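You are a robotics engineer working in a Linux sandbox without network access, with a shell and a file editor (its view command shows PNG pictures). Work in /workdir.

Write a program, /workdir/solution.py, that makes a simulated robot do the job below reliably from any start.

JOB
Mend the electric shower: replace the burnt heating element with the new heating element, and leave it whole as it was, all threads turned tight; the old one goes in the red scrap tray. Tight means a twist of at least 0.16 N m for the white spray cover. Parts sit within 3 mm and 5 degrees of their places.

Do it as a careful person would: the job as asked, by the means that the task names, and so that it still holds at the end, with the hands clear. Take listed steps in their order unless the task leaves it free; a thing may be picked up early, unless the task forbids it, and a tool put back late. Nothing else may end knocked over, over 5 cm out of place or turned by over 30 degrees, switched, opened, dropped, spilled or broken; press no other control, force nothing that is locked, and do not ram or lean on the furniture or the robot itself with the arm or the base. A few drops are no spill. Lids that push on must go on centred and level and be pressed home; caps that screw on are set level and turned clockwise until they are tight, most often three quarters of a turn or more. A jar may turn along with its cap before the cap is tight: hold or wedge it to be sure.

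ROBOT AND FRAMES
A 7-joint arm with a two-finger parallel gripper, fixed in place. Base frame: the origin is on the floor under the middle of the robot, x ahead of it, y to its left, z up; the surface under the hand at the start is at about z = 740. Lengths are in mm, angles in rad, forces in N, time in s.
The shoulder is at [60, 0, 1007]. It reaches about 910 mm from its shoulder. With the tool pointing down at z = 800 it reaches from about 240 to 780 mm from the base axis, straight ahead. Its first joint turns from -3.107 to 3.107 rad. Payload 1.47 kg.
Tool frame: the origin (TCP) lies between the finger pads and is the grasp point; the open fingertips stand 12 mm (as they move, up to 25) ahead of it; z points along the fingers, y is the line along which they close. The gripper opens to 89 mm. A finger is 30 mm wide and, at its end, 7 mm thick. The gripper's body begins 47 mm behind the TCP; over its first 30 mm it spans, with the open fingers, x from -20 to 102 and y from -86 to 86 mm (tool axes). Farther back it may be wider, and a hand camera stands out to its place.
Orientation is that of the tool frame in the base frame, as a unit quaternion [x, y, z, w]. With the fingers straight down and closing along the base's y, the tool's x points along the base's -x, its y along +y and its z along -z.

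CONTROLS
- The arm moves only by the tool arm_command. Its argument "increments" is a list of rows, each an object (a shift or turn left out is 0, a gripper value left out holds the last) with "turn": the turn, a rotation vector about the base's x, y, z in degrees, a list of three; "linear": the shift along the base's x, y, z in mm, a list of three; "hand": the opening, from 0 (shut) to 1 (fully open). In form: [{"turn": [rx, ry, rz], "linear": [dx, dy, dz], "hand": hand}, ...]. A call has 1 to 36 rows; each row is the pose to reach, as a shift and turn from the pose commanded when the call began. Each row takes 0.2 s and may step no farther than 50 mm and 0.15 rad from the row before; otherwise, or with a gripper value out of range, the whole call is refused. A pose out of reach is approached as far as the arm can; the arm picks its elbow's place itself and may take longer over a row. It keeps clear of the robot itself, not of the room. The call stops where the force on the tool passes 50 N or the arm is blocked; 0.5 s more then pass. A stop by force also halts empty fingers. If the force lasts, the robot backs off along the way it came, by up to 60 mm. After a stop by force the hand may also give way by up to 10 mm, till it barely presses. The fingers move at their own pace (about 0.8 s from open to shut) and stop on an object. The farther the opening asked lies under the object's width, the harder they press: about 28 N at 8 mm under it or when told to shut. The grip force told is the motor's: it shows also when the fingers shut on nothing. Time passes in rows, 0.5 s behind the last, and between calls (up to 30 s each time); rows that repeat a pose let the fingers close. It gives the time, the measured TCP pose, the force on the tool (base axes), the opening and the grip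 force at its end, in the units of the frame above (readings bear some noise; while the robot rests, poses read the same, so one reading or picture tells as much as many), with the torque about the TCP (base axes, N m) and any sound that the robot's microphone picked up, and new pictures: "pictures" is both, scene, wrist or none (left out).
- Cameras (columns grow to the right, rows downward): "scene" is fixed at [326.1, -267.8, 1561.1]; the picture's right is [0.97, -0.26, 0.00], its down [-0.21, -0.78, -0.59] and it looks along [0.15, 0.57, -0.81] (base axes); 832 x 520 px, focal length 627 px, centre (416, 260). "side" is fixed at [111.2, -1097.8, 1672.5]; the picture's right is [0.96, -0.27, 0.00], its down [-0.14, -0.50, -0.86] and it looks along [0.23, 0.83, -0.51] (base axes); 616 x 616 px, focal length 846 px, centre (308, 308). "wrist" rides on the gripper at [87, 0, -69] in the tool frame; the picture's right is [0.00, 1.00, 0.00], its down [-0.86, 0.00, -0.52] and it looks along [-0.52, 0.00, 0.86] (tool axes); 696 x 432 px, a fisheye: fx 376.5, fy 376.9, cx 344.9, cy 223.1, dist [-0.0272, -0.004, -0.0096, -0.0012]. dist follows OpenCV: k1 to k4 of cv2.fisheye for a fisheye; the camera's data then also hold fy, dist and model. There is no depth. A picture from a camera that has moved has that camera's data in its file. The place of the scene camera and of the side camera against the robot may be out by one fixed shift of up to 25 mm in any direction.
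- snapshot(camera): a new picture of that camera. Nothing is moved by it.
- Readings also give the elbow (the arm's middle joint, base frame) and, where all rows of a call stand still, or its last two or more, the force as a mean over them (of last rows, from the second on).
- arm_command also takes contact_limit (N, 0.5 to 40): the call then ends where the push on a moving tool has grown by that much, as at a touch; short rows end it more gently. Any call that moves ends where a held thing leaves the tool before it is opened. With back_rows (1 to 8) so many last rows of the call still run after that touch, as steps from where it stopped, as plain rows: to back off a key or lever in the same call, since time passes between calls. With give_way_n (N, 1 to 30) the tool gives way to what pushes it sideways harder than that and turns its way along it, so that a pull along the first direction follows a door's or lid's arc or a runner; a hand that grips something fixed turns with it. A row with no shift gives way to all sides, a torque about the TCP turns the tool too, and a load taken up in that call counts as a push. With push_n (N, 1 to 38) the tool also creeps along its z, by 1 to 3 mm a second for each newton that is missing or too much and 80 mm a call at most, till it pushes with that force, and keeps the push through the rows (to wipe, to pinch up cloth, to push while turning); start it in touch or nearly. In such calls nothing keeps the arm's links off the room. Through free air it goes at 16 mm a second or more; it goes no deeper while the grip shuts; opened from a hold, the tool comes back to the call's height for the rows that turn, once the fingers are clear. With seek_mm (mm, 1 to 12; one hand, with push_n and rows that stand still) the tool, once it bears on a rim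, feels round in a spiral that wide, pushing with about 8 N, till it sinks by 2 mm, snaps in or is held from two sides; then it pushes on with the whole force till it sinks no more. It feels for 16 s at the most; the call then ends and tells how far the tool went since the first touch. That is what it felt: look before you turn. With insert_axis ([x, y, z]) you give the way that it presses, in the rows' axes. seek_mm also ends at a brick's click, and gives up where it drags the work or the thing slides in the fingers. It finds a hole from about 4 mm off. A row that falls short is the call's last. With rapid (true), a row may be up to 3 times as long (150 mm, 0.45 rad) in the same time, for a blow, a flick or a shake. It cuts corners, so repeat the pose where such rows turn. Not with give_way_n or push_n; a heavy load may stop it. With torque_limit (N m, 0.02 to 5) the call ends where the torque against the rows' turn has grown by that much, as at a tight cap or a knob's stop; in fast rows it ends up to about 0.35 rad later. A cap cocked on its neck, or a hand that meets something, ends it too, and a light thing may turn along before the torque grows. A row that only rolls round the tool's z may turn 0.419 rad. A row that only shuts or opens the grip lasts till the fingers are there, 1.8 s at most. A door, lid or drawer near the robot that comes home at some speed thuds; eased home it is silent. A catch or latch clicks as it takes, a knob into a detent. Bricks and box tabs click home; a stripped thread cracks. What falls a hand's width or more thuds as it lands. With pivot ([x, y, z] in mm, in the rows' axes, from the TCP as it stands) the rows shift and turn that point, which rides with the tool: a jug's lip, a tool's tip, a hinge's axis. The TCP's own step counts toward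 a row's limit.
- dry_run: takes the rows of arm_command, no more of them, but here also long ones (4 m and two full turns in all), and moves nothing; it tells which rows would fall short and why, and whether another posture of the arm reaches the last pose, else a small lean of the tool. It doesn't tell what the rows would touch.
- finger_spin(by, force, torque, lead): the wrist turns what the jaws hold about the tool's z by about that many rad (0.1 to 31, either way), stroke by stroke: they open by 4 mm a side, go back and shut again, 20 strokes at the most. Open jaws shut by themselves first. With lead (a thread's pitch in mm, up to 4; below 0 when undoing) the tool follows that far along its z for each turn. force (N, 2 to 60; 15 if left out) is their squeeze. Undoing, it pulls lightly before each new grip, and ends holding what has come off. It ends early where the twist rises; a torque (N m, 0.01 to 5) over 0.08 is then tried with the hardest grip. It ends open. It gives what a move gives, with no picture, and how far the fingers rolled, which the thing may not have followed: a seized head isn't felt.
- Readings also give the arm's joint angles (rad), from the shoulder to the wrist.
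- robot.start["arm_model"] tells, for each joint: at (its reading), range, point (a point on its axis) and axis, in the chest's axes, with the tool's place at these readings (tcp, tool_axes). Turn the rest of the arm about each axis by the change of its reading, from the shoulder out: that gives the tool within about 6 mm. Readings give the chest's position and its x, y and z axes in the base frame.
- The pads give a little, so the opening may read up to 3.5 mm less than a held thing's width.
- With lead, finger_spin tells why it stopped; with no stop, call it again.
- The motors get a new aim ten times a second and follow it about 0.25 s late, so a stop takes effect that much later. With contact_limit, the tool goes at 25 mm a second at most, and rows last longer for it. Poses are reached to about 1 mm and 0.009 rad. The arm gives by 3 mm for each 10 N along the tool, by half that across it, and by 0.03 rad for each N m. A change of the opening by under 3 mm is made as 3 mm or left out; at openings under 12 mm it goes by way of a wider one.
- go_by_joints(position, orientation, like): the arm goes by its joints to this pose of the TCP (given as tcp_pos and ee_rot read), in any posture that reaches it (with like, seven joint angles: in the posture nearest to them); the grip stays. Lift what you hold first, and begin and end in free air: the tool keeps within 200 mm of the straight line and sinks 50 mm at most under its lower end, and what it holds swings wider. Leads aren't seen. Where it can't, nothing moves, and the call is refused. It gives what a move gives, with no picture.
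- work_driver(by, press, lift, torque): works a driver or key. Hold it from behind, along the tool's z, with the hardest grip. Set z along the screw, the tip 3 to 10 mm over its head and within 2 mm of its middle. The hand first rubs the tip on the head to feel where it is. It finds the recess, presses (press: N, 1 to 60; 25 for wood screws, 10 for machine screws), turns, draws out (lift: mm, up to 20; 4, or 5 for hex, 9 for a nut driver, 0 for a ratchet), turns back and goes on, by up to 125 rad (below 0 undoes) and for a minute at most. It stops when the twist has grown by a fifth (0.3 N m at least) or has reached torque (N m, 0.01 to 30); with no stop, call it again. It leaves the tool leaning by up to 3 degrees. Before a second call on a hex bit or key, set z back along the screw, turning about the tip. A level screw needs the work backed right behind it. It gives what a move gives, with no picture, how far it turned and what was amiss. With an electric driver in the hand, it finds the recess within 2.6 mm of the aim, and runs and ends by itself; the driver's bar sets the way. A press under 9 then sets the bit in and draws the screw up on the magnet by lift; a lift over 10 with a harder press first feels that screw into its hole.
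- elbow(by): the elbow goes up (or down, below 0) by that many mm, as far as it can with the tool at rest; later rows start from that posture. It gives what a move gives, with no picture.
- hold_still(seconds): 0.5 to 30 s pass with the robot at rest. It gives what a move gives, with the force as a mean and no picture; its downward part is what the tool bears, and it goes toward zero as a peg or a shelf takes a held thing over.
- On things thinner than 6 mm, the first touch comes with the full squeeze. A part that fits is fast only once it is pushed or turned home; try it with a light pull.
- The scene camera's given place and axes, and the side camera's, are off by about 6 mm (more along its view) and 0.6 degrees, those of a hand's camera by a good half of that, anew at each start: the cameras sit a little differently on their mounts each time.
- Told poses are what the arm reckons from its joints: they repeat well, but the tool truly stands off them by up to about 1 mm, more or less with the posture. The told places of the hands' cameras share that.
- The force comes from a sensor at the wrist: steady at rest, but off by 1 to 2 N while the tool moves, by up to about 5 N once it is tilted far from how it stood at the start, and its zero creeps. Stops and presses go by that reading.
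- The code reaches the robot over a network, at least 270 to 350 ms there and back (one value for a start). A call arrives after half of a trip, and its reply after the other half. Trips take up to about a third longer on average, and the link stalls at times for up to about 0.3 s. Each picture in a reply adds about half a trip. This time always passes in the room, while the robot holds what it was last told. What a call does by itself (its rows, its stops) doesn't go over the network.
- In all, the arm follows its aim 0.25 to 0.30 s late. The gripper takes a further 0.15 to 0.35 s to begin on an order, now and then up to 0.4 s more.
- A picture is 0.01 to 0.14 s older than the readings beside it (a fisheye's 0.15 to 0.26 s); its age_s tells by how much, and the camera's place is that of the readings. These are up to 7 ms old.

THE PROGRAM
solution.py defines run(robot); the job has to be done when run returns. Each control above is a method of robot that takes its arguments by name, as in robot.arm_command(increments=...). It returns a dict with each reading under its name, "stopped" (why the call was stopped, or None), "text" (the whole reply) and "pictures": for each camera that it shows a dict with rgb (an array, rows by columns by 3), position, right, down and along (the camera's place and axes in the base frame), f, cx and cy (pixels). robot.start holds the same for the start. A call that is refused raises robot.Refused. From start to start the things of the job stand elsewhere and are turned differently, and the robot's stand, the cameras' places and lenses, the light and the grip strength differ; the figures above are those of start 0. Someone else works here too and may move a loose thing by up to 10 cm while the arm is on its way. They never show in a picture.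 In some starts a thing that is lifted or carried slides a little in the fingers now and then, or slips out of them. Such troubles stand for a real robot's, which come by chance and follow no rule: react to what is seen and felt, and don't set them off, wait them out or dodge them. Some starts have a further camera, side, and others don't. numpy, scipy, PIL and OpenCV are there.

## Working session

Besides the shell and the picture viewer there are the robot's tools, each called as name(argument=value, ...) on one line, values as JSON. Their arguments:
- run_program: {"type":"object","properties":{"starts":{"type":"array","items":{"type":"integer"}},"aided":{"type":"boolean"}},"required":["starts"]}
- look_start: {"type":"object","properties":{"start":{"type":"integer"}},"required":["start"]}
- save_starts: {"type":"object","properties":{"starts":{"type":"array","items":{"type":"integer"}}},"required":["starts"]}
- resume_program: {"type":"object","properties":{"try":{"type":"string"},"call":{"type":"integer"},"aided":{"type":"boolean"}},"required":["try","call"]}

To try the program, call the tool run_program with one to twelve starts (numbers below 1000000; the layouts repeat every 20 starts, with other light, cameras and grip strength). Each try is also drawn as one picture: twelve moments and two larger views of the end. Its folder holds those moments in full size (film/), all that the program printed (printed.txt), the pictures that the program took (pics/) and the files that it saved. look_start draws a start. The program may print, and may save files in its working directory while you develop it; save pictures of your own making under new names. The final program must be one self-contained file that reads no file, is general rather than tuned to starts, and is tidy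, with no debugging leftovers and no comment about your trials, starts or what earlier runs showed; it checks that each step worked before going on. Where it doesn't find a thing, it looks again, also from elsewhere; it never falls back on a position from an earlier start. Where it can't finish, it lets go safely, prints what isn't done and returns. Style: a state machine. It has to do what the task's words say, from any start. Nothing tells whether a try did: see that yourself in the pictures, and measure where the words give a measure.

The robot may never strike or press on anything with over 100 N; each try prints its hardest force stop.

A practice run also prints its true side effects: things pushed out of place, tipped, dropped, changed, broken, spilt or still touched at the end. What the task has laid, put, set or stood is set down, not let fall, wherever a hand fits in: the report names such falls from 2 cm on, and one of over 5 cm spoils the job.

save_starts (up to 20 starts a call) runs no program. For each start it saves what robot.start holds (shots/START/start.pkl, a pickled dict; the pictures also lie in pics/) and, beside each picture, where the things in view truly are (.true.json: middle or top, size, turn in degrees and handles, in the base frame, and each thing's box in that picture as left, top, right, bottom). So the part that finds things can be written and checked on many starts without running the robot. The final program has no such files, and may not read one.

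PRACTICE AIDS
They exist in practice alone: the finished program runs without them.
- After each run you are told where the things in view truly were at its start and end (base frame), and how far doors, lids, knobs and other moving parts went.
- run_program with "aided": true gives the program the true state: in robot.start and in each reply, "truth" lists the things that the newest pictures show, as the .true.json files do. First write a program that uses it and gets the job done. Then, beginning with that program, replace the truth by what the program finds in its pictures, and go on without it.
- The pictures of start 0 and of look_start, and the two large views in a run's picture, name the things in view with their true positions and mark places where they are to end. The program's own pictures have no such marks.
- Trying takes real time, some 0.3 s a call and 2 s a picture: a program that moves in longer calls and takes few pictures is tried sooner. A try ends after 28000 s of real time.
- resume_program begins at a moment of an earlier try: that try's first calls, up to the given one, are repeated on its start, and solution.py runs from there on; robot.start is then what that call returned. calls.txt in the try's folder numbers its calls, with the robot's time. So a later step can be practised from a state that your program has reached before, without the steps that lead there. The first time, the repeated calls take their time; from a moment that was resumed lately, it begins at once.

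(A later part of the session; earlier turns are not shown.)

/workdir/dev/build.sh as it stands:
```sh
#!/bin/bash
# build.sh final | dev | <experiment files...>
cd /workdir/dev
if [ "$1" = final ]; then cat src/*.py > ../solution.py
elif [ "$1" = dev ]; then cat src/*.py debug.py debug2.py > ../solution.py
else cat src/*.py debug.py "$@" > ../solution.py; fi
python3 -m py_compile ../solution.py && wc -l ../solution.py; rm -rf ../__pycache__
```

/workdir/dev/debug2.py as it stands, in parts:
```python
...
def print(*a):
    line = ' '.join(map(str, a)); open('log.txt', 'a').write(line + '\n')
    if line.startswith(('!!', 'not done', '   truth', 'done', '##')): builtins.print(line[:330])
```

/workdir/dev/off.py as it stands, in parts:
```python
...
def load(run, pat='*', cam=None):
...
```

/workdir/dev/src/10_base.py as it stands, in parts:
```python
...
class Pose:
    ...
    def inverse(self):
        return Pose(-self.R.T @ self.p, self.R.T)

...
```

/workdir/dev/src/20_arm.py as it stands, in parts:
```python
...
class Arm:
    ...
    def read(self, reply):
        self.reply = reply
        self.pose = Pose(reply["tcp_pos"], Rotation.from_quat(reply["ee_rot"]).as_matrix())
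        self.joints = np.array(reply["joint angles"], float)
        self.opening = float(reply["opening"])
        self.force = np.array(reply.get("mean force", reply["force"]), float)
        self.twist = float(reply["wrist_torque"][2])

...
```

```bash
cd /workdir/dev; cat src/60_job.py; cat debug.py debug2.py sum.sh off.py
```

```text
# ---------------------------------------------------------------- ways to grip

HOVER = 60.0            # height over a grip from which the hand takes a last look
THREAD_LENGTH, THREAD_PITCH, KNOB_OPENING = 6.0, 2.5, 58
PLUG_PITCH = 55.0       # an element taken off the table at this pitch can be stood up by turning the wrist


class Grasp:
    """A pose of the hand at a thing, with the opening before the grip and the width gripped."""

    def __init__(self, pose, opening, width):
        self.pose, self.opening, self.width = pose, opening, width
        self.hover = pose.shifted(HOVER * UP)


def top_grasp(shape, pose, heading):
    """Straight from above, for a thing that stands upright."""
    rise, opening, width = {COVER: (25.5, KNOB_OPENING, 2 * KNOB_RADIUS), CUP: (22.0, 74, 50), BURNT_ELEMENT: (20.0, 44, 20)}[shape]
    return Grasp(Pose(pose.p + rise * UP, hand_axes(heading)), opening, width)


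def low_grasp(element, spot, heading, pitch, opening, width):
    """At a spot of an element that lies, with the fingertips 2 mm over the table.

    The heading counts from the way that the pins point."""
    tip = fingertip(width)
    axes = hand_axes(heading_of(-element.R[:, 2]) + heading, pitch)
    pose = hand_with([-11 * np.clip(pitch / 30, -1, 1), 0, tip - 5.5], element @ spot, axes)
    lowest = (pose @ [[-FINGER_HALF_WIDTH, 0, tip], [FINGER_HALF_WIDTH, 0, tip]])[:, 2].min()
    return Grasp(pose.shifted((element.p[2] - ELEMENT_RADIUS + 2 - lowest) * UP), opening, width)


def plug_grasp(element):
    return low_grasp(element, 21 * UP, 0, PLUG_PITCH, 38, 20)


def other_grasps(element):
    """Grips across an element and from end to end, each with what it costs."""
    across = [(0, 21 * UP, 0, 38, 20), (0.5, 12 * UP, 0, 38, 20), (2, 21 * UP, 0, 29, 20), (2, -10 * UP, 0, 42, 26)]
    lengthwise = [(2 + abs(side) / 5, side * Y, 90, 68, 54) for side in (0, -4, 4, -8, 8)]
    for (cost, spot, heading, opening, width), flip, pitch in itertools.product(
            across + lengthwise, (0, 180), (0, 20, -20, 35, -35, 50)):
        yield cost + abs(pitch) / 25, low_grasp(element, spot, heading + flip, pitch, opening, width)


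# ---------------------------------------------------------------- the job

class Job:
    """The state machine.  Each state does a step, checks it and gives the next state."""

    def __init__(self, robot):
        self.arm = Arm(robot)
        self.camera = Camera(self.arm)
        self.bench = Bench(740.0)
        self.pilot = Pilot(self.arm, self.camera, self.bench)
        self.scout = Scout(self.pilot)
        self.reach = self.arm.kinematics.posture
        self.shower = self.facing = self.held = self.in_hand = None
        self.tops, self.failures = {}, {}

    # ---- handling

    def seat(self, height):
        return self.shower @ Pose(height * UP)

    def shut(self, shape, pose, width):
        """Grips a thing that has this pose."""
        self.arm.grip(0)
        if abs(self.arm.opening - width) > 4:
            raise Trouble(f"the grip missed the {shape.name}")
        self.held, self.in_hand = shape, self.arm.pose.inverse() @ pose
        self.pilot.load, self.arm.holding = self.in_hand @ shape.points, True
        self.bench.take(shape)

    def release(self, opening):
        """Lets go and rises clear."""
        self.bench.put(self.held, self.arm.pose @ self.in_hand)
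        self.held, self.pilot.load = None, np.zeros((0, 3))
        self.arm.grip(opening)
        self.arm.shift(HOVER * UP)
        self.arm.aim = self.arm.pose
        self.arm.grip(OPEN)

    def descend(self, grasp):
        self.pilot.travel(grasp.hover, grasp.pose)
        self.arm.move(grasp.pose.shifted(32 * UP), opening=grasp.opening, rest=2)
        self.arm.lower(grasp.pose)

    def touch_down(self, pose, early=4.0, late=5.0, force=3.0):
        """Comes down on to a pose till it touches, and gives how far above that pose it did."""
        if not self.arm.move(pose.shifted(early * UP), pace=5.0, contact_limit=max(force, 5.0)):
            if not self.arm.move(pose.shifted(-late * UP), pace=1.5, contact_limit=force, rest=1):
                return -late
        return self.arm.pose.p[2] - pose.p[2]

    def approach(self, shape, plan):
        """Goes over a loose thing till a last look finds it where it was thought; gives its pose and the grasp."""
        pose = self.bench.poses.get(shape) or self.scout.find(shape)
        for _ in range(4):
            grasp = plan(pose)
            self.pilot.travel(grasp.hover, grasp.pose)
            seen = measure([self.camera.look()], shape, pose)
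            if seen and level_distance(seen.p, pose.p) < 8:
                self.bench.put(shape, seen)
                return seen, plan(seen)
            pose = self.scout.find(shape)
        raise Trouble(f"the {shape.name} does not stay in sight")

    def feel_top(self, height, within=4.0):
        """Touches the top of what stands on the shower's axis with shut fingers, and gives its height."""
        pose = Pose(self.seat(height).p + fingertip(0) * UP, hand_axes(self.facing))
        self.pilot.travel(pose.shifted(45 * UP), pose)
        self.arm.move(pose.shifted((within + 12) * UP), opening=0, rest=3)
        if abs(self.touch_down(pose, early=within, late=within + 1, force=2.0)) > within:
            self.arm.shift(40 * UP)
            raise Trouble("the part is not at its place on the shower")
        return self.arm.pose.p[2] - fingertip(0)

    def press_home(self, shape):
        """Presses a part with the fingertips till its top is as low as the old one's was."""
        for _ in range(3):
            self.feel_top(self.tops[shape] - self.bench.height)
            for force in (18, 37):
                self.arm.bear(force, seconds=1.4, give_way_n=1.5)
            self.arm.shift(25 * UP, rest=5)
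            proud = self.feel_top(self.tops[shape] - self.bench.height) - self.tops[shape]
            self.arm.shift(40 * UP, opening=OPEN)
            if proud < 0.6:
                return
        raise Trouble(f"the {shape.name} does not go home")

    def pull(self, shape, height):
        """Notes the height of a part that is pushed on to the shower, grips it and pulls it off."""
        half = shape.points[:, 2].max()
        self.tops[shape] = self.feel_top(height + half)
        self.arm.shift(20 * UP)
        pose = self.seat(self.tops[shape] - half - self.bench.height)
        grasp = top_grasp(shape, pose, self.facing)
        self.arm.grip(grasp.opening)
        self.arm.lower(grasp.pose)
        self.shut(shape, pose, grasp.width)
        self.arm.shift(30 * UP, pace=3.0, rest=1)

    def upright_at(self, place, heading):
        """The hand's pose that stands the held thing upright with its origin at a place."""
        axes = hand_axes(heading)
        axis = axes @ self.in_hand.R[:, 2]
        return hand_with(self.in_hand.p, place, rotation(np.cross(axis, UP)) @ axes)

    def look_in_hand(self):
        """Measures how the held cover or cup sits in the fingers."""
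        seen = measure_held(self.camera.look(), self.held, self.in_hand)
        if not seen:
            raise Trouble(f"the {self.held.name} is not seen in the hand")
        self.in_hand = seen
        self.pilot.load = self.in_hand @ self.held.points

    def park(self):
        """Stands the held cover or cup on a free part of the table."""
        work = [self.shower.p, self.bench.poses.get(NEW_ELEMENT, self.shower).p]
        for spot in self.bench.spots(near=self.shower @ (-200 * X), room=130):
            place = spot + self.held.lying.p
            pose = self.upright_at(place, self.facing)
            if min(level_distance(spot, other) for other in work) > 240 and self.reach(pose.shifted(150 * UP), pose) is not None:
                break
        else:
            raise Trouble("there is no free place on the table")
        self.pilot.travel(pose.shifted(25 * UP), pose)
        self.look_in_hand()
        if abs(self.touch_down(self.upright_at(place, self.facing))) > 4:
            raise Trouble(f"the {self.held.name} did not meet the table")
        self.release(top_grasp(self.held, pose, 0).opening)

    def fetch(self, shape):
        pose, grasp = self.approach(shape, lambda pose: top_grasp(shape, pose, self.facing))
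        self.descend(grasp)
        self.shut(shape, pose, grasp.width)

    def set_on(self, height, rest):
        """Sets the held cup or cover on the shower, where it comes to rest so far above its seat."""
        place = self.seat(height + rest).p
        over = self.upright_at(place, self.facing)
        self.pilot.travel(over.shifted(80 * UP), over)
        self.look_in_hand()
        pose = self.upright_at(place, self.facing)
        self.arm.settle(pose.at_height(self.arm.aim.p[2]))
        if self.touch_down(pose, early=10.0) > 3:
            self.arm.bear(10, seek_mm=5)
        if abs(self.arm.pose.p[2] - pose.p[2]) > 3:
            raise Trouble(f"the {self.held.name} does not go on")

    def at_knob(self, rise, side):
        """The hand's pose at the knob of the cover, which stands so far above its seat."""
        pose = self.seat(COVER_SEAT + rise)
        return top_grasp(COVER, pose, self.arm.kinematics.bearing(pose.p) + side).pose

    def grip_knob(self, rise, side):
        """Lets go of the knob, rolls the hand to a side and grips again."""
        self.arm.grip(KNOB_OPENING)
        self.arm.move(self.at_knob(rise, 0))
        self.arm.settle(self.at_knob(rise, side))
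        self.shut(COVER, self.seat(COVER_SEAT + rise), 2 * KNOB_RADIUS)

    def turn_knob(self, rise, sense, pace, **limits):
        """Turns the gripped knob by half a turn along its thread: off (sense 1) or on (-1)."""
        shares = np.linspace(0, 1, round(180 / pace) + 1)[1:]
        return self.arm.trace([self.at_knob(rise + sense * share * THREAD_PITCH / 2, sense * (180 * share - 90))
                               for share in shares], **limits)

    def choose_grasp(self, element):
        """The grip for plugging in if there is room for it, else the one with the most room."""
        skip = (NEW_ELEMENT,)
        ranked = sorted(other_grasps(element), key=lambda option: option[0] - min(
            8, self.bench.clearance(option[1].pose @ finger_points(option[1].opening), skip)))
        for grasp, margin in [(plug_grasp(element), 6)] + [(grasp, 1.5) for _, grasp in ranked]:
            if self.pilot.can_work(grasp.pose, grasp.opening, skip, margin) and self.reach(grasp.hover, grasp.pose) is not None:
                return grasp
        raise Trouble("the hand cannot get at the new heating element")

    # ---- states

    def survey(self):
        self.shower = self.scout.survey(side=(0, 40, -40)[self.failures.get("survey", 0) % 3])
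        self.facing = heading_of(self.shower.R[:, 0])
        return self.gauge

    def gauge(self):
        self.tops[COVER] = self.feel_top(COVER_SEAT + KNOB_TOP, within=12.0)
        self.arm.shift(40 * UP, opening=OPEN)
        self.shower = self.scout.calibrate(self.tops[COVER] - KNOB_TOP)
        self.facing = heading_of(self.shower.R[:, 0])
        return self.unscrew_cover

    def unscrew_cover(self):
        pose, grasp = self.approach(COVER, lambda pose: top_grasp(COVER, pose, self.facing))
        self.descend(grasp)
        rise = np.clip(pose.p[2] - self.seat(COVER_SEAT).p[2], 0, THREAD_LENGTH)
        for _ in range(9):
            self.grip_knob(rise, -90)
            if rise > THREAD_LENGTH - 0.7:
                if not self.arm.shift(8 * UP, pace=2.0, contact_limit=8):
                    self.bench.put(CUP, self.seat(CUP_SEAT))
                    return self.park_cover
                self.arm.move(self.at_knob(rise, -90))
            self.turn_knob(rise, 1, pace=7.5)
            rise = min(rise + THREAD_PITCH / 2, THREAD_LENGTH)
        raise Trouble("the cover does not come off its thread")

    def park_cover(self):
        self.park()
        return self.pull_cup

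    def pull_cup(self):
        self.pull(CUP, CUP_SEAT)
        self.bench.put(BURNT_ELEMENT, self.seat(ELEMENT_SEAT))
        return self.park_cup

    def park_cup(self):
        self.park()
        return self.pull_burnt

    def pull_burnt(self):
        self.scout.find(TRAY)
        self.pull(BURNT_ELEMENT, ELEMENT_SEAT)
        self.tops[NEW_ELEMENT] = self.tops[BURNT_ELEMENT]
        return self.scrap_burnt

    def scrap_burnt(self):
        def plan(tray):
            tips = self.in_hand @ (-ELEMENT_HALF * UP)
            bearing = self.arm.kinematics.bearing(tray.p)
            for heading in bearing + np.array([60, -60, 90, -90, 30, -30, 0, 120, -120]):
                pose = hand_with(tips, tray.p + 24 * direction(heading) - 5 * UP, hand_axes(heading, 50))
                grasp = Grasp(pose, 40, 20)
                if self.pilot.can_work(pose, 40, (TRAY,)) and self.reach(grasp.hover, pose) is not None:
                    return grasp
            raise Trouble("the hand cannot get into the scrap tray")

        _, grasp = self.approach(TRAY, plan)
        self.arm.move(grasp.pose.shifted(35 * UP))
        if self.touch_down(grasp.pose, early=6.0, late=8.0) > 8:
            raise Trouble("the burnt heating element met the tray's rim")
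        self.release(grasp.opening)
        self.bench.take(BURNT_ELEMENT)
        return self.check_scrap

    def check_scrap(self):
        self.scout.find(TRAY)
        return self.fetch_new

    def fetch_new(self):
        self.scout.find(NEW_ELEMENT)
        element, grasp = self.approach(NEW_ELEMENT, self.choose_grasp)
        self.pilot.travel(grasp.hover, grasp.pose)
        growth = (fingertip(grasp.width) - fingertip(grasp.opening)) * -grasp.pose.R[2, 2]
        self.arm.move(grasp.pose.shifted(35 * UP), opening=grasp.opening, rest=2)
        if abs(self.touch_down(grasp.pose.shifted(-(2 + growth) * UP))) > 4:
            raise Trouble("the fingers did not reach the table beside the new heating element")
        self.arm.shift((2 + growth) * UP)
        self.shut(NEW_ELEMENT, self.arm.pose @ grasp.pose.inverse() @ element, grasp.width)
        self.arm.shift(HOVER * UP, pace=20.0)
        fit_to_plug = np.abs(grasp.pose.step_to(plug_grasp(element).pose)).max() < 1e-3
        return self.plug_new if fit_to_plug else self.turn_new

    def turn_new(self):
        """Lays the new element where it can be taken with the grip for plugging in."""
        for spot, side in itertools.product(self.bench.spots(near=self.shower @ (-100 * X), room=130), (70, -70, 100, -100, 40, -40, 0)):
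            element = Pose(spot, turn(UP, self.arm.kinematics.bearing(spot) + side)) @ NEW_ELEMENT.lying
            grasps = plug_grasp(element), Grasp(element @ self.in_hand.inverse(), round(self.arm.opening) + 16, 0)
            if all(self.bench.clearance(grasp.pose @ HAND_BODY) > 35 and self.reach(grasp.hover, grasp.pose) is not None
                   for grasp in grasps):
                break
        else:
            raise Trouble("there is no free place on the table")
        pose = grasps[1].pose
        self.pilot.travel(pose.shifted(25 * UP), pose)
        self.touch_down(pose)
        self.release(grasps[1].opening)
        return self.fetch_new

    def plug_new(self):
        arm, socket = self.arm, self.seat(SOCKET_TOP)
        axes = hand_axes(self.facing + 180, PLUG_PITCH - 90)
        tips = self.in_hand @ (-ELEMENT_HALF * UP)

        def over(x, y, z):
            return hand_with(tips, socket @ [x, y, z], axes)

        # A touch on the flat plate tells how low the pins hang; the picture then tells the rest.
        self.pilot.travel(over(0, 36, 30), over(0, 0, -10))
        tips = tips - axes.T @ UP * self.touch_down(over(0, 36, PLATE_TOP - SOCKET_TOP), early=14.0, late=8.0)
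        arm.move(over(0, 36, 9))
        arm.settle(over(0, 0, 9))
        view = self.camera.look()
        pins, socket = find_pins(view, Pose(view.hand @ tips, socket.R)), find_socket(view, socket)
        if pins is None or socket is None:
            raise Trouble("the pins or their holes are not seen")
        tips = view.hand.inverse() @ pins.p
        spots = np.array(list(itertools.product(np.arange(-2.5, 2.6, 0.25), np.arange(-1.0, 1.1, 0.25))))
        belief = np.exp(-0.5 * np.sum((spots / [1.1, 0.35]) ** 2, axis=1))
        for _ in range(10):
            x, y = spots[belief.argmax()] + [1.5, 0]
            arm.settle(over(x, y, 2.5))
            arm.move(over(x, y, -4.5), pace=1.0, contact_limit=3.0, rest=1)
            tapped = socket.inverse() @ arm.pose @ tips
            if tapped[2] < -2.5:
                break
            belief *= 1 - 0.9 * np.exp(-np.sum(((spots + [1.5, 0] - tapped[:2]) / 0.7) ** 2, axis=1))
            arm.shift(2.5 * UP)
        else:
            raise Trouble("the pins did not find their holes")
        arm.shift(-7 * UP, pace=1.0, contact_limit=6)
        self.dbg = socket.inverse() @ arm.pose @ tips
        print('   SUNK', self.dbg)
        self.release(45)
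        self.bench.put(NEW_ELEMENT, self.seat(ELEMENT_SEAT))
        return self.press_new

    def press_new(self):
        self.press_home(NEW_ELEMENT)
        return self.fetch_cup

    def fetch_cup(self):
        self.fetch(CUP)
        return self.fit_cup

    def fit_cup(self):
        self.set_on(CUP_SEAT, rest=1.0)
        self.release(74)
        return self.press_cup

    def press_cup(self):
        self.press_home(CUP)
        return self.fetch_cover

    def fetch_cover(self):
        self.fetch(COVER)
        return self.fit_cover

    def fit_cover(self):
        self.set_on(COVER_SEAT, rest=THREAD_LENGTH)
        return self.tighten_cover

    def tighten_cover(self):
        rise = THREAD_LENGTH
        for _ in range(9):
            self.grip_knob(rise, 90)
            if self.turn_knob(rise - 0.6, -1, pace=4.5, torque_limit=0.2):
                break
            rise = max(rise - THREAD_PITCH / 2, 0)
        else:
            raise Trouble("the cover does not get tight")
        for _ in range(12):
            self.arm.move(Pose(self.arm.aim.p, turn(UP, -1.5) @ self.arm.aim.R), rest=2)
            if self.arm.twist > 0.27:
                break
        self.release(KNOB_OPENING)
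        return self.check_cover

    def check_cover(self):
        self.pilot.look_at(self.seat(COVER_SEAT).p, 170, 0, 10)
        return None

    def run(self):
        state = self.survey
        while state:
            try:
                state = state()
            except Trouble as trouble:
                print("not done:", state.__name__, trouble)
                return


def run(robot):
    Job(robot).run()

# ======== development hooks
import pickle, sys, time
np.set_printoptions(precision=2, suppress=True, linewidth=200)
_N = [0]
TRUTH = {}
STATE = ['v']
def _look(self):
    reply = self.arm.robot.snapshot(camera="wrist")
    picture = reply["pictures"]["wrist"]
    for t in reply.get("truth") or []:
        if 'centre' in t: TRUTH[t['name']] = t
    self.truth = {t['name']: t for t in reply.get("truth") or [] if 'centre' in t}
    fr = sys._getframe(1)
    while fr.f_code.co_name == 'new' and fr.f_back: fr = fr.f_back
    tag = STATE[0] + '-' + fr.f_code.co_name
    pickle.dump(dict(pic=picture, p=self.arm.pose.p, R=self.arm.pose.R, opening=self.arm.opening, truth=reply.get('truth'), tint=self.tint,
                     mount=(self.mount.p, self.mount.R), q=self.arm.joints, t=self.arm.reply['t']), open('%03d_%s.pkl' % (_N[0], tag), 'wb'))
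    view = View(picture, self.arm.pose, self.arm.opening, self); view.n = _N[0]; view.truth = self.truth
    _N[0] += 1
    return view
Camera.look = _look
import functools, traceback
NAMES = {'blue cup': 'blue chamber cup', 'spray cover': 'white spray cover', 'scrap tray': 'red scrap tray'}
def _truth(view, shape):
    t = view.truth.get(NAMES.get(shape.name, shape.name))
    return t
def _vs(view, shape, pose):
    t = _truth(view, shape)
    if not pose: return 'None truth %s' % (t and (t['centre'], t['yaw'], t['tilt']),)
    c = pose @ ([0, 0, -29.5] if shape is COVER else [0, 0, 0])
    return 'at %s tilt %.1f' % (c.round(1), tilt_of(pose.R[:, 2])) + (' err %s (yaw %s tilt %s)' % ((c - t['centre']).round(1), t['yaw'], t['tilt']) if t else '')
def _wrap(owner, name, after=None, before=None):
    old = getattr(owner, name) if not isinstance(owner, dict) else owner[name]
    @functools.wraps(old)
    def new(*a, **k):
        if before: before(*a, **k)
        r = old(*a, **k)
        if after: after(r, *a, **k)
        return r
    if isinstance(owner, dict): owner[name] = new
    else: setattr(owner, name, new)
_G = globals(); _AG = [0]; _J = [None]
def _state(name):
    old = getattr(Job, name)
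    @functools.wraps(old)
    def new(self):
        STATE[0] = name; _J[0] = self
        print('== %s t=%.0f call %d' % (name, self.arm.reply['t'], _CALLS[0]))
        try: return old(self)
        except Trouble as e:
            print('!! TROUBLE', name, type(e).__name__, e, '| p', self.arm.pose.p, 'op', self.arm.opening, 'q', self.arm.joints, 'call', _CALLS[0], [f.name for f in traceback.extract_tb(e.__traceback__) if f.name != 'new'])
            if 'short' in str(e): print('   ', self.arm.reply['text'][-400:].replace('\n', ' | '))
            v = self.camera.look()
            for cam in ('scene',): v.truth.update({t['name']: t for t in self.arm.robot.snapshot(camera=cam).get('truth') or [] if 'centre' in t}); _count()
            print('   truth', {n: (t['centre'], t['yaw'], t['tilt']) for n, t in v.truth.items() if n not in ('leaflet', 'element board', 'red scrap tray')})
            raise
    setattr(Job, name, new)
import inspect
_src = inspect.getsource(Job) if False else None
_names = list(Job.__dict__)
for _n in _names[_names.index('survey'):]:
    if callable(Job.__dict__[_n]) and Job.__dict__[_n].__code__.co_argcount == 1 and _n not in ('run', 'recover', 'give_up'): _state(_n)
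_CALLS = [0]
def _count(*a, **k): _CALLS[0] += 1
_wrap(Camera, 'look', before=_count)
def _read(r, self, reply):
    if reply is not self.robot.start: _CALLS[0] += 1
    if 'heard' in reply['text']: print('   HEARD', reply['text'].split('heard:')[1].split('\n')[0], 't', reply['t'], 'call', _CALLS[0], self.pose.p)
_wrap(Arm, 'read', _read)
_wrap(_G, 'fit_shape', lambda r, *a, **k: _AG.__setitem__(0, r[1]))
_wrap(_G, 'measure', lambda r, views, shape, guess: print('   measure', views[-1].n, shape.name, _vs(views[-1], shape, r), 'agree %.2f' % _AG[0] if shape is not COVER else ''))
_wrap(_G, 'calibrate', lambda r, cam, *a: print('   calibrated', r.p, cam.mount.p))
_wrap(Scout, 'chart', lambda r, *a: print('   shower', r.p, round(heading_of(r.R[:, 0]), 2)))
_wrap(Job, 'touch_down', lambda r, self, *a, **k: print('   touch %.1f' % r, self.arm.pose.p, 'F', self.arm.force))
_wrap(Job, 'shut', lambda r, self, shape, *a: STATE[0] in ('unscrew_cover', 'tighten_cover') or print('   shut', shape.name, self.arm.opening, 'gf', self.arm.reply['grasp_force'], 'p', self.arm.pose.p))
_wrap(Job, 'look_in_hand', lambda r, self: print('   in hand', _N[0] - 1, self.in_hand.p, 'axis', np.degrees(self.in_hand.R[:2, 2]), _vs(self.camera, self.held, self.arm.pose @ self.in_hand), '%.2f' % _AG[0]))
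_wrap(Job, 'choose_grasp', lambda r, self, e: print('   grasp', r.pose.p, 'pitch %.0f' % tilt_of(-r.pose.R[:, 2]), 'heading %.0f' % heading_of(np.cross(r.pose.R[:, 1], -UP)), r.opening, r.width))
_wrap(Arm, 'bear', lambda r, self, f, *a, **k: print('   bear', f, self.pose.p, 'F', self.force, self.reply['text'].split('chest axes')[1].split('\n', 1)[-1][:200] if 'seek_mm' in k else ''))
_wrap(_G, 'find_pins', lambda r, view, e: print('   pins', view.n, None if r is None else (e.inverse() @ r.p, view.hand.inverse() @ r.p), '%.2f' % _AG[0], (lambda t: t and (t['centre'], t['tilt']))(_truth(view, NEW_ELEMENT))))
_wrap(_G, 'find_socket', lambda r, view, s: print('   holes', r and s.inverse() @ r.p))
def _trace(r, self, poses, opening=None, **k):
    if STATE[0] == 'plug_new' and k.get('contact_limit') in (3, 6): print('   tap', r, self.pose.p, 'aimed', poses[-1].p, 'F', self.force, 'q6', self.joints[5])
    if len(poses) > 3 and not k and np.linalg.norm(self.pose.p - self.aim.p) > 2: print('   OFF', self.pose.p - self.aim.p, self.force)
_wrap(Arm, 'trace', _trace)
_wrap(Job, 'turn_knob', lambda r, self, *a, **k: r and print('   tight at', a, self.arm.twist))
_wrap(Job, 'release', before=lambda self, *a: print('   release', self.held.name, self.arm.pose.p, 'T', self.arm.twist))
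import builtins
_LINES = []
def print(*a):
    line = ' '.join(map(str, a)); open('log.txt', 'a').write(line + '\n')
    if line.startswith(('!!', 'not done', '   truth', 'done', '##')): builtins.print(line[:330])
#!/bin/bash
# summary of the logs of a batch
for r in /workdir/runs/$1_*; do echo "-- $(basename $r) $(grep '^==' $r/log.txt | tail -1)"; grep -E "${2:-TROUBLE|SUNK|##}" $r/log.txt | cut -c1-${3:-170}; done
"""offline loader"""
import glob, pickle, os, sys, time
for f in sorted(glob.glob('/workdir/dev/src/*.py')): exec(compile(open(f).read(), f, 'exec'))
np.set_printoptions(precision=2, suppress=True, linewidth=170)
LAY=pickle.load(open('/workdir/dev/layouts.pkl','rb'))
class FakeCam(Camera):
    def __init__(s): pass
def load(run, pat='*', cam=None):
    out=[]; fs=sorted(glob.glob(f'/workdir/runs/{run}/[0-9]*_{pat}.pkl')) if isinstance(pat,str) else [glob.glob(f'/workdir/runs/{run}/{i:03d}_*.pkl')[0] for i in pat]
    for f in fs:
        d=pickle.load(open(f,'rb'))
        if cam is None:
            cam=FakeCam(); cam.mount=Pose(*d['mount'])
            cam.tint=d.get('tint')
            if cam.tint is None and 'table_tint' in globals(): cam.tint=table_tint(pickle.load(open(f'/workdir/shots/{int(run.split("start")[1])%20}/start.pkl','rb'))['pictures']['wrist']['rgb'])
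        v=View(d['pic'],Pose(d['p'],d['R']),d['opening'],cam); v.d=d; v.name=os.path.basename(f)[:-4]
        v.truth={t['name']:t for t in d['truth'] or [] if 'centre' in t}; out.append(v)
    return out
RUNS=sorted([os.path.basename(f) for f in glob.glob('/workdir/runs/019_*')+glob.glob('/workdir/runs/020_*')],key=lambda s:int(s.split('start')[1]))
def save(ims,cols,out='a',scale=1):
    ims=[np.dstack([i]*3) if i.ndim==2 else i for i in ims]
    ims=[cv2.resize(np.clip(i,0,255).astype(np.uint8),None,fx=scale,fy=scale,interpolation=cv2.INTER_AREA if scale<1 else cv2.INTER_CUBIC) for i in ims]
    H=max(i.shape[0] for i in ims); W=max(i.shape[1] for i in ims)
    ims=[cv2.copyMakeBorder(i,0,H-i.shape[0],0,W-i.shape[1],0) for i in ims]
    while len(ims)%cols: ims.append(ims[0]*0)
    cv2.imwrite(f'/workdir/tmp/{out}.png',np.vstack([np.hstack(ims[i:i+cols]) for i in range(0,len(ims),cols)])[:,:,::-1])
```

```bash
cd /workdir/dev; python3 - <<'E'
s=open('src/60_job.py').read()
s=s.replace("""        self.dbg = socket.inverse() @ arm.pose @ tips
        print('   SUNK', self.dbg)
""","")
open('src/60_job.py','w').write(s)
E
./build.sh final; ./sum.sh 033 'TROUBLE|SUNK|pins|holes|tap|OFF|in hand' 200
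```

```text
1342 ../solution.py
-- 033_start0 == scrap_burnt t=312 call 131
   in hand 16 [ 0.17  0.17 25.71] axis [-0.3  -0.12] at [299.1 -49.7 814.2] tilt 0.2 err [-0.9  0.3  2.2] (yaw 165.0 tilt 0) 0.64
   in hand 17 [ 1.18 -0.05 22.56] axis [ 0.12 -0.11] at [321.1 409.9 796.6] tilt 0.2 err [ 1.1 -0.1  0.6] (yaw -90.0 tilt 0) 0.99
!! TROUBLE scrap_burnt Trouble the scrap tray does not stay in sight | p [423.1  18.  954.9] op 19.5 q [ 0.83 -0.97 -0.8   2.82 -1.08  0.77  0.77] call 147 ['scrap_burnt', 'approach']
-- 033_start11 == check_scrap t=312 call 130
   in hand 16 [-0.45  0.03 24.69] axis [-0.04 -0.08] at [319.  229.6 814.1] tilt 0.3 err [-1.  -0.4  2.1] (yaw 149.0 tilt 0) 0.77
   in hand 17 [ 1.13 -0.03 21.46] axis [-0.23  0.11] at [341.2 -50.1 798.1] tilt 0.3 err [ 0.2 -0.1  2.1] (yaw -90.0 tilt 0) 0.98
!! TROUBLE check_scrap Trouble there is no free way for the hand | p [456.3  95.1 835.6] op 88.7 q [-1.65  0.84  1.45  2.65  0.12  0.35 -1.68] call 130 ['check_scrap', 'find', 'look_at', 'travel']
-- 033_start12 == check_cover t=599 call 265
   in hand 16 [ 0.08  0.18 25.76] axis [-0.23 -0.08] at [319.  270.2 815. ] tilt 0.2 err [-1.  -0.8  2. ] (yaw 154.0 tilt 0) 0.76
   in hand 17 [ 2.    0.2  46.06] axis [-0.    0.23] at [342.  469.7 773.7] tilt 0.2 err [ 2.  -0.3  2.7] (yaw -101.0 tilt 0) 0.98
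   tap True [550.9 285.8 870.1] aimed [551.21 286.   859.23] F [ 0.2 -0.4  0.1] q6 0.295
   pins 23 (array([-0.75,  0.18,  0.  ]), array([19.39,  0.09, 57.71])) 0.44 ([571.0, 251.0, 855.0], 0)
   holes [-2.98 -0.35  0.  ]
   tap True [550.8 249.5 878.8] aimed [550.67 249.47 874.6 ] F [-0.1 -0.2 -0.6] q6 0.264
   tap False [550.4 249.5 875.1] aimed [549.92 249.47 874.6 ] F [ 0.3  0.1 -0.6] q6 0.257
   tap True [550.3 249.7 872.9] aimed [549.92 249.47 867.6 ] F [ 0.  -0.2  0.3] q6 0.253
   SUNK [ 1.15  0.01 -6.19]
   OFF [ -6.5  -2.7 -24.5] [2.83 0.63 4.24]
   in hand 25 [-1.74  0.04 24.04] axis [ 0.35 -0.23] at [567.3 249.3 921.3] tilt 0.3 err [0.3 0.3 0.3] (yaw -101.0 tilt 0) 0.98
   OFF [ -6.7  -3.  -24.6] [2.54 0.99 4.03]
   in hand 27 [-0.64  0.15 25.45] axis [ 0.28 -0.12] at [569.  250.1 937.6] tilt 0.3 err [-0.   0.1  1.6] (yaw 154.0 tilt 0) 0.98
-- 033_start13 == park_cover t=239 call 91
!! TROUBLE park_cover Slipped the fingers are empty | p [ 555.7  352.4 1008.8] op 0.0 q [ 0.54  0.48  0.12  1.28 -0.06  1.39  1.57] call 92 ['park_cover', 'park', 'travel', 'trace', 'check_hold']
-- 033_start14 == fetch_new t=354 call 144
   in hand 16 [-0.18 -0.13 26.14] axis [0.18 0.28] at [319.4 389.  814.2] tilt 0.2 err [-0.6  0.   2.2] (yaw 143.0 tilt 0) 0.70
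   in hand 17 [ 1.88  0.18 22.06] axis [-0.    0.11] at [342.  590.3 797.8] tilt 0.1 err [2.  0.3 1.8] (yaw -90.0 tilt 0) 0.99
!! TROUBLE fetch_new Trouble there is no free way for the hand | p [334.9 190.7 831. ] op 88.8 q [-1.63  0.67  1.89  2.86 -0.81  0.47 -0.34] call 144 ['fetch_new', 'find', 'look_at', 'travel']
-- 033_start15 == park_cup t=276 call 112
   in hand 16 [-0.47  0.02 25.53] axis [-0.1  -0.35] at [318.9 131.1 815.4] tilt 0.6 err [-0.1  0.1  2.4] (yaw 150.0 tilt 0) 0.73
!! TROUBLE park_cup Slipped the fingers are empty | p [320.1 511.  840.9] op 31.6 q [ 0.97  0.49  0.15  1.77 -0.09  0.9   1.16] call 113 ['park_cup', 'park', 'travel', 'trace', 'check_hold']
-- 033_start3 == check_cover t=653 call 290
   in hand 16 [-0.39  0.35 25.7 ] axis [-0.19 -0.27] at [339.9 530.2 813.6] tilt 0.4 err [-0.1 -0.8  1.6] (yaw 143.0 tilt 0) 0.71
   in hand 17 [ 2.59 -0.04 21.43] axis [0.34 0.  ] at [321.7 129.9 799. ] tilt 0.1 err [ 1.7 -0.1  3. ] (yaw -90.0 tilt 0) 0.98
   tap True [551.5 435.8 866.9] aimed [551.56 435.63 859.38] F [-0.2  0.1  0.6] q6 0.398
   pins 25 (array([-0.37,  0.34,  0.  ]), array([17.05,  0.34, 55.2 ])) 0.54 ([570.0, 401.0, 854.0], 1)
   holes [-1.97  0.17  0.  ]
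   tap True [551.8 399.4 874.7] aimed [551.69 399.45 871.4 ] F [-0.5  0.4  0.2] q6 0.351
   tap False [551.5 399.4 871.6] aimed [550.94 399.45 871.4 ] F [0.  0.2 0. ] q6 0.358
   tap True [550.9 400.2 869.1] aimed [550.94 399.45 864.4 ] F [-0.3  0.2  0.8] q6 0.347
   SUNK [ 0.87  0.52 -6.75]
   OFF [ -4.   -2.  -24.8] [3.33 2.14 5.97]
   in hand 27 [-0.79  0.23 23.7 ] axis [ 0.   -0.34] at [568.7 400.2 922.3] tilt 0.5 err [-0.3  0.2  0.3] (yaw -90.0 tilt 0) 0.99
   OFF [ -4.3  -1.9 -24.7] [3.67 1.66 5.87]
   in hand 29 [-0.27  0.22 25.65] axis [0.18 0.16] at [569.7 400.5 937.5] tilt 0.1 err [-0.3 -0.5  2.5] (yaw 143.0 tilt 0) 0.99
-- 033_start6 == plug_new t=336 call 147
   in hand 16 [-0.71  0.21 25.44] axis [-0.17 -0.51] at [339.1 169.1 812.9] tilt 0.4 err [-1.9 -1.9  1.9] (yaw 153.0 tilt 0) 0.75
   in hand 17 [ 1.94  0.05 21.53] axis [0.23 0.23] at [340.  -49.7 795.9] tilt 0.2 err [-0.  -0.7  0.9] (yaw -85.0 tilt 0) 0.98
   tap True [550.8 285.2 868.4] aimed [550.83 285.46 857.43] F [-0.8  0.8  1. ] q6 0.401
   pins 23 (array([-3.59,  0.06,  0.  ]), array([21.67,  0.06, 56.27])) 0.42 ([573.0, 250.0, 852.0], 2)
   holes [-2.25  0.62  0.  ]
   tap True [553.2 250.  880.7] aimed [553.68 250.02 872.92] F [-0.4  0.6  1.3] q6 0.34
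   tap True [553.9 249.8 880.2] aimed [554.18 250.02 872.92] F [2.4 0.7 1.2] q6 0.335
   tap True [553.1 250.5 880.7] aimed [553.93 250.02 872.92] F [-0.7  0.6  1.6] q6 0.342
   tap True [553.4 250.7 880.5] aimed [553.93 250.02 872.92] F [-1.1  0.1  2.2] q6 0.349
   tap True [553.4 249.3 880. ] aimed [553.93 250.02 872.92] F [0.4 0.5 1.8] q6 0.335
   tap True [553.8 249.9 880.5] aimed [554.18 250.27 872.92] F [-1.2  0.9  1.6] q6 0.337
   tap True [551.6 250.2 880.1] aimed [552.18 250.02 872.92] F [-0.1  0.4  1.6] q6 0.349
   tap True [555.1 250.  880.5] aimed [555.43 250.02 872.92] F [-0.9  0.1  1.3] q6 0.344
   tap True [555.9 249.9 879.3] aimed [555.43 250.02 872.92] F [2.7 1.4 0.1] q6 0.337
   tap True [551.5 249.7 880.2] aimed [552.43 249.77 872.92] F [-1.  -0.1  2. ] q6 0.339
!! TROUBLE plug_new Trouble the pins did not find their holes | p [552.1 249.5 882.3] op 20.0 q [ 0.21  0.18  0.27  2.25 -1.11  0.34 -1.69] call 226 ['plug_new']
not done: plug_new the pins did not find their holes
-- 033_start7 == fetch_new t=365 call 156
   in hand 16 [ 0.11 -0.   24.66] axis [-0.16 -0.08] at [318.7 289.6 815.2] tilt 0.5 err [-0.3 -0.4  2.2] (yaw 149.0 tilt 0) 0.65
   in hand 17 [ 1.58  0.01 22.33] axis [ 0.12 -0.23] at [362.6 469.9 798.6] tilt 0.4 err [ 1.6 -0.1  2.6] (yaw -90.0 tilt 0) 0.99
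!! TROUBLE fetch_new Trouble there is no free way for the hand | p [347.4  90.7 824. ] op 88.8 q [-1.95  0.5   2.17  2.79 -0.62  0.75  0.81] call 156 ['fetch_new', 'find', 'look_at', 'travel']
-- 033_start9 == fetch_cup t=518 call 239
   in hand 16 [ 0.06  0.06 25.37] axis [0.1  0.23] at [319.9  49.9 815. ] tilt 0.5 err [-0.1 -0.1  2. ] (yaw 174.0 tilt 1) 0.67
   in hand 17 [ 2.01  0.19 22.42] axis [ 0.11 -0.23] at [ 361.4 -130.1  798.1] tilt 0.3 err [ 1.4 -0.1  2.1] (yaw -90.0 tilt 0) 0.98
   tap True [551.4  84.8 866.2] aimed [551.16  85.25 860.01] F [ 0.1  0.  -0.6] q6 0.016
   pins 25 (array([-0.53, -1.12,  0.  ]), array([15.95, -0.6 , 54.63])) 0.53 ([571.0, 49.0, 855.0], 1)
   holes [-0.78 -0.49  0.  ]
   tap True [552.8  50.8 875.4] aimed [552.46  49.88 870.7 ] F [-0.5  0.  -0.3] q6 -0.035
   tap True [551.8  49.5 874.9] aimed [552.21  49.88 870.7 ] F [-0.1  0.2 -0.9] q6 -0.033
   tap True [553.   49.7 875.4] aimed [552.46  49.88 870.7 ] F [-0.6 -0.3  0. ] q6 -0.033
   tap True [552.4  49.7 875.3] aimed [551.96  50.13 870.7 ] F [-0.3  0.1 -0.4] q6 -0.037
   tap True [553.8  49.9 875.2] aimed [553.71  49.88 870.7 ] F [-0.5  0.   0. ] q6 -0.044
   tap True [551.9  50.  875.2] aimed [551.71  50.13 870.7 ] F [-0.9  0.2 -0.8] q6 -0.03
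   tap False [550.5  50.1 870.4] aimed [550.96  49.88 870.7 ] F [-0.6  0.  -0.9] q6 -0.042
   tap True [550.6  49.9 868.6] aimed [550.96  49.88 863.7 ] F [-0.4  0.2 -0.2] q6 -0.045
   SUNK [-0.1  -0.11 -6.51]
   OFF [ -8.4  -0.9 -24.8] [2.7  0.36 3.48]
!! TROUBLE fetch_cup Trouble the grip missed the blue cup | p [ 359.2 -130.4  795.6] op 0.0 q [-0.15 -0.13 -0.28  2.76 -0.07  0.51 -0.36] call 245 ['fetch_cup', 'fetch', 'shut']
```

run_program(starts=[302,305])

```text
start 302: the program ran to its end; ended at 448 s after 199 calls; force stops 0; side effects: none; picture: runs/034_start302/film.png
truly, at the start (base frame, mm): new heating element middle [470.0, 303.0, 749.0], turned -178.0 degrees; white spray cover middle [570.0, 250.0, 850.0], turned -90.0 degrees; red scrap tray top [484.0, 68.0, 744.0], turned -55.0 degrees; red scrap tray middle [484.0, 68.0, 754.0], turned -55.0 degrees
truly, at the end (base frame, mm): new heating element middle [570.0, 250.0, 838.0], turned 91.0 degrees; blue chamber cup middle [318.0, -10.0, 771.0], turned -90.0 degrees; white spray cover middle [321.0, 491.0, 787.0], turned 153.0 degrees; burnt heating element middle [482.0, 68.0, 753.0], turned -23.0 degrees; red scrap tray top [484.0, 68.0, 744.0], turned -55.0 degrees; red scrap tray middle [484.0, 68.0, 754.0], turned -55.0 degrees
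not done: fetch_cup there is no free way for the hand

start 305: the program ran to its end; ended at 613 s after 282 calls; force stops 0; side effects: none; picture: runs/034_start305/film.png
truly, at the start (base frame, mm): new heating element middle [432.0, 463.0, 749.0], turned 164.0 degrees; white spray cover middle [570.0, 250.0, 850.0], turned -90.0 degrees; red scrap tray top [531.0, -6.0, 744.0], turned -58.0 degrees
truly, at the end (base frame, mm): new heating element middle [570.0, 250.0, 838.0], turned 89.0 degrees; white spray cover middle [570.0, 250.0, 850.0], turned 160.0 degrees; burnt heating element middle [530.0, -12.0, 753.0], turned -31.0 degrees; red scrap tray top [531.0, -6.0, 744.0], turned -58.0 degrees; element board middle [510.0, 440.0, 749.0], turned -90.0 degrees; red scrap tray middle [531.0, -6.0, 754.0], turned -58.0 degrees; leaflet middle [818.0, 508.0, 873.0], turned -97.0 degrees
```

```bash
cd /workdir/dev; cat p1.py; cat d1.py; cat d0.py; ls ../runs | tail -40 | tr '\n' ' '; ls ../runs/031_* | head -40; python3 - <<'E'
import pickle
s=pickle.load(open('/workdir/shots/0/start.pkl','rb'))
print(s['arm_model'])
E
```

```text
from off import *
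ims=[]
for run in sys.argv[1:]:
    v=load(run,'plug_new-plug_new')[0]
    t=v.truth['new heating element']; print(t, v.hand.p)
    S=4; c=v.project(np.array([570,250,822.])).astype(int); x0,y0=c[0]-80,c[1]-80
    im=cv2.resize(np.clip(v.rgb[y0:y0+170,x0:x0+160]*1.4,0,255).astype(np.uint8),None,fx=S,fy=S,interpolation=cv2.INTER_CUBIC)
    def mark(P,col):
        for p in v.project(np.array(P,float)): cv2.circle(im,tuple(((p-[x0,y0]+.5)*S).round().astype(int)),2,col,-1)
    mark([[570,250+y,819] for y in PIN_ROW],(255,0,0))
    mark([np.array(t['centre'])+[0,y,-27] for y in PIN_ROW],(0,255,0))
    for p in dark_dots(v): cv2.circle(im,tuple(((p-[x0,y0]+.5)*S).round().astype(int)),2,(0,255,255),-1)
    ims.append(im)
save(ims,2)
import os
def run(robot):
    try: go(robot)
    except Trouble as e: print('TROUBLE', e, STEP)
STEP=[]
def go(robot):
    j = Job(robot); a = j.arm
    T = {t['name']: t for t in robot.start['truth'] if 'centre' in t}
    rng = np.random.default_rng(int(abs(robot.start['pictures']['wrist']['rgb'].astype(int).sum())))
    c = np.array(T['white spray cover']['centre']) + [0, 0, 30.5]
    j.shower = Pose(c - COVER_SEAT * UP); j.facing = 0
    def truth(n):
        out = {}
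        for cam in ('scene', 'wrist'):
            r = robot.snapshot(camera=cam); out.update({t['name']: t for t in r.get('truth') or [] if 'centre' in t})
        t = out.get(n)
        return t and ((np.array(t['centre']) - j.shower.p * [1, 1, 0]).tolist(), t['yaw'], t['tilt'], t['size'])
    def drop(name, lift):
        h = rng.uniform(140, 220); d = rng.uniform(5, 110); inbound = rng.random() < .5
        a.shift(lift * UP); p0 = a.aim; u = direction(h)
        v = -1 if inbound else 1
        s = d - v * 130
        a.move(p0.shifted(s * u), rest=1)
        poses = [p0.shifted((s + v * 30 * i) * u) for i in range(1, 8)]
        rows = [{"linear": a.aim.step_to(q)[:3].tolist()} for q in poses]
        rows[2]['hand'] = (a.opening + 12) / 89; rows = rows[:6]
        a.holding = False; a.read(robot.arm_command(increments=rows)); a.aim = a.pose
        a.shift(60 * UP, opening=89, rest=12)
        print('DROP', name, 'd %.0f' % d, 'in' if inbound else 'out', truth(name))
    j.bench.gap_to_unknown += 500; j.pilot.travel(j.at_knob(100, 0)); a.move(j.at_knob(30, 0), opening=58, rest=2); a.move(j.at_knob(0, 0))
    for i in range(5):
        a.move(j.at_knob(1.25 * i, -90)); a.grip(0); j.turn_knob(1.25 * i, 1, 7.5); a.grip(58); a.move(j.at_knob(1.25 * i + 1, 0))
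    a.move(j.at_knob(6, 0), rest=1); a.grip(0)
    STEP.append('cover')
    if MODE == 0: return drop('white spray cover', 80)
    a.shift(90 * UP); a.shift([-200, 260, 0]); a.shift(-(90 + 66) * UP, rest=2); a.grip(70); a.shift(160 * UP)
    g = top_grasp(CUP, j.seat(CUP_SEAT), 0); a.move(g.pose.shifted(150 * UP), opening=74); a.move(g.pose, rest=1); a.grip(0); a.shift(30 * UP, pace=3)
    STEP.append('cup'); drop('blue chamber cup', 40); t = truth('blue chamber cup')
    if t and t[0][2] > 810: return
    STEP.append('burnt')
    g = top_grasp(BURNT_ELEMENT, j.seat(ELEMENT_SEAT), 0); a.move(g.pose.shifted(150 * UP), opening=44); a.move(g.pose, rest=1); a.grip(0); a.shift(30 * UP, pace=3)
    return drop('burnt heating element', 1)
MODE=1
030_start6 030_start7 030_start8 030_start9 031_start102 031_start122 031_start142 031_start162 031_start182 031_start202 031_start22 031_start222 031_start242 031_start42 031_start62 031_start82 032_start105 032_start125 032_start145 032_start165 032_start185 032_start205 032_start225 032_start245 032_start25 032_start45 032_start65 032_start85 033_start0 033_start11 033_start12 033_start13 033_start14 033_start15 033_start3 033_start6 033_start7 033_start9 034_start302 034_start305 ../runs/031_start102:
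calls.txt
film
film.png
pics
printed.txt
solution.py

../runs/031_start122:
calls.txt
film
film.png
pics
printed.txt
solution.py

../runs/031_start142:
calls.txt
film
film.png
pics
printed.txt
solution.py

../runs/031_start162:
calls.txt
film
film.png
pics
printed.txt
solution.py

../runs/031_start182:
calls.txt
film
film.png
pics
printed.txt
solution.py

{'at': [0.8882, 0.06545, 0.00436, 1.57848, -0.00035, 1.49889, -2.24746], 'range': [[-3.05433, 3.05433], [-2.02458, 2.05949], [-3.05433, 3.05433], [-0.05236, 3.15905], [-3.05433, 3.05433], [-1.65806, 3.10669], [-3.05433, 3.05433]], 'point': [[60.0, 0.0, 0.0], [60.0, 0.0, 0.0], [72.1, 14.9, 292.4], [105.0, 55.7, 288.9], [322.9, 326.1, 341.2], [322.9, 326.1, 341.2], [370.5, 385.1, 244.1]], 'axis': [[0.0, 0.0, 1.0], [-0.7759, 0.6309, 0.0], [0.0413, 0.0508, 0.9979], [-0.7787, 0.6274, 0.0003], [0.6257, 0.7766, -0.0731], [-0.7787, 0.6274, 0.0], [-0.0008, -0.001, -1.0]], 'slides': [False, False, False, False, False, False, False], 'tcp': [370.4, 385.0, 94.3], 'tool_axes': [[-1.0, 0.0016, 0.0008], [0.0016, 1.0, -0.001], [-0.0008, -0.001, -1.0]]}
```

```bash
cd /workdir/dev; python3 p1.py 033_start6 033_start9 033_start12 033_start3
```

```text
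{'name': 'new heating element', 'centre': [573.0, 250.0, 852.0], 'size': [26.0, 18.0, 54.0], 'yaw': 90.0, 'tilt': 2, 'foot_top_z': [825.0, 879.0]} [551.1 250.2 886.5]
{'name': 'new heating element', 'centre': [571.0, 49.0, 855.0], 'size': [26.0, 18.0, 54.0], 'yaw': 88.0, 'tilt': 1, 'foot_top_z': [828.0, 882.0]} [551.2  49.1 884.5]
{'name': 'new heating element', 'centre': [571.0, 251.0, 855.0], 'size': [26.0, 18.0, 54.0], 'yaw': 90.0, 'tilt': 0, 'foot_top_z': [828.0, 882.0]} [551.3 250.5 888. ]
{'name': 'new heating element', 'centre': [570.0, 401.0, 854.0], 'size': [26.0, 18.0, 54.0], 'yaw': 89.0, 'tilt': 1, 'foot_top_z': [827.0, 882.0]} [551.3 400.2 884. ]Traceback (most recent call last):
  File "/workdir/dev/p1.py", line 7, in <module>
    im=cv2.resize(np.clip(v.rgb[y0:y0+170,x0:x0+160]*1.4,0,255).astype(np.uint8),None,fx=S,fy=S,interpolation=cv2.INTER_CUBIC)
cv2.error: OpenCV(4.12.0) /io/opencv/modules/imgproc/src/resize.cpp:4208: error: (-215:Assertion failed) !ssize.empty() in function 'resize'
```

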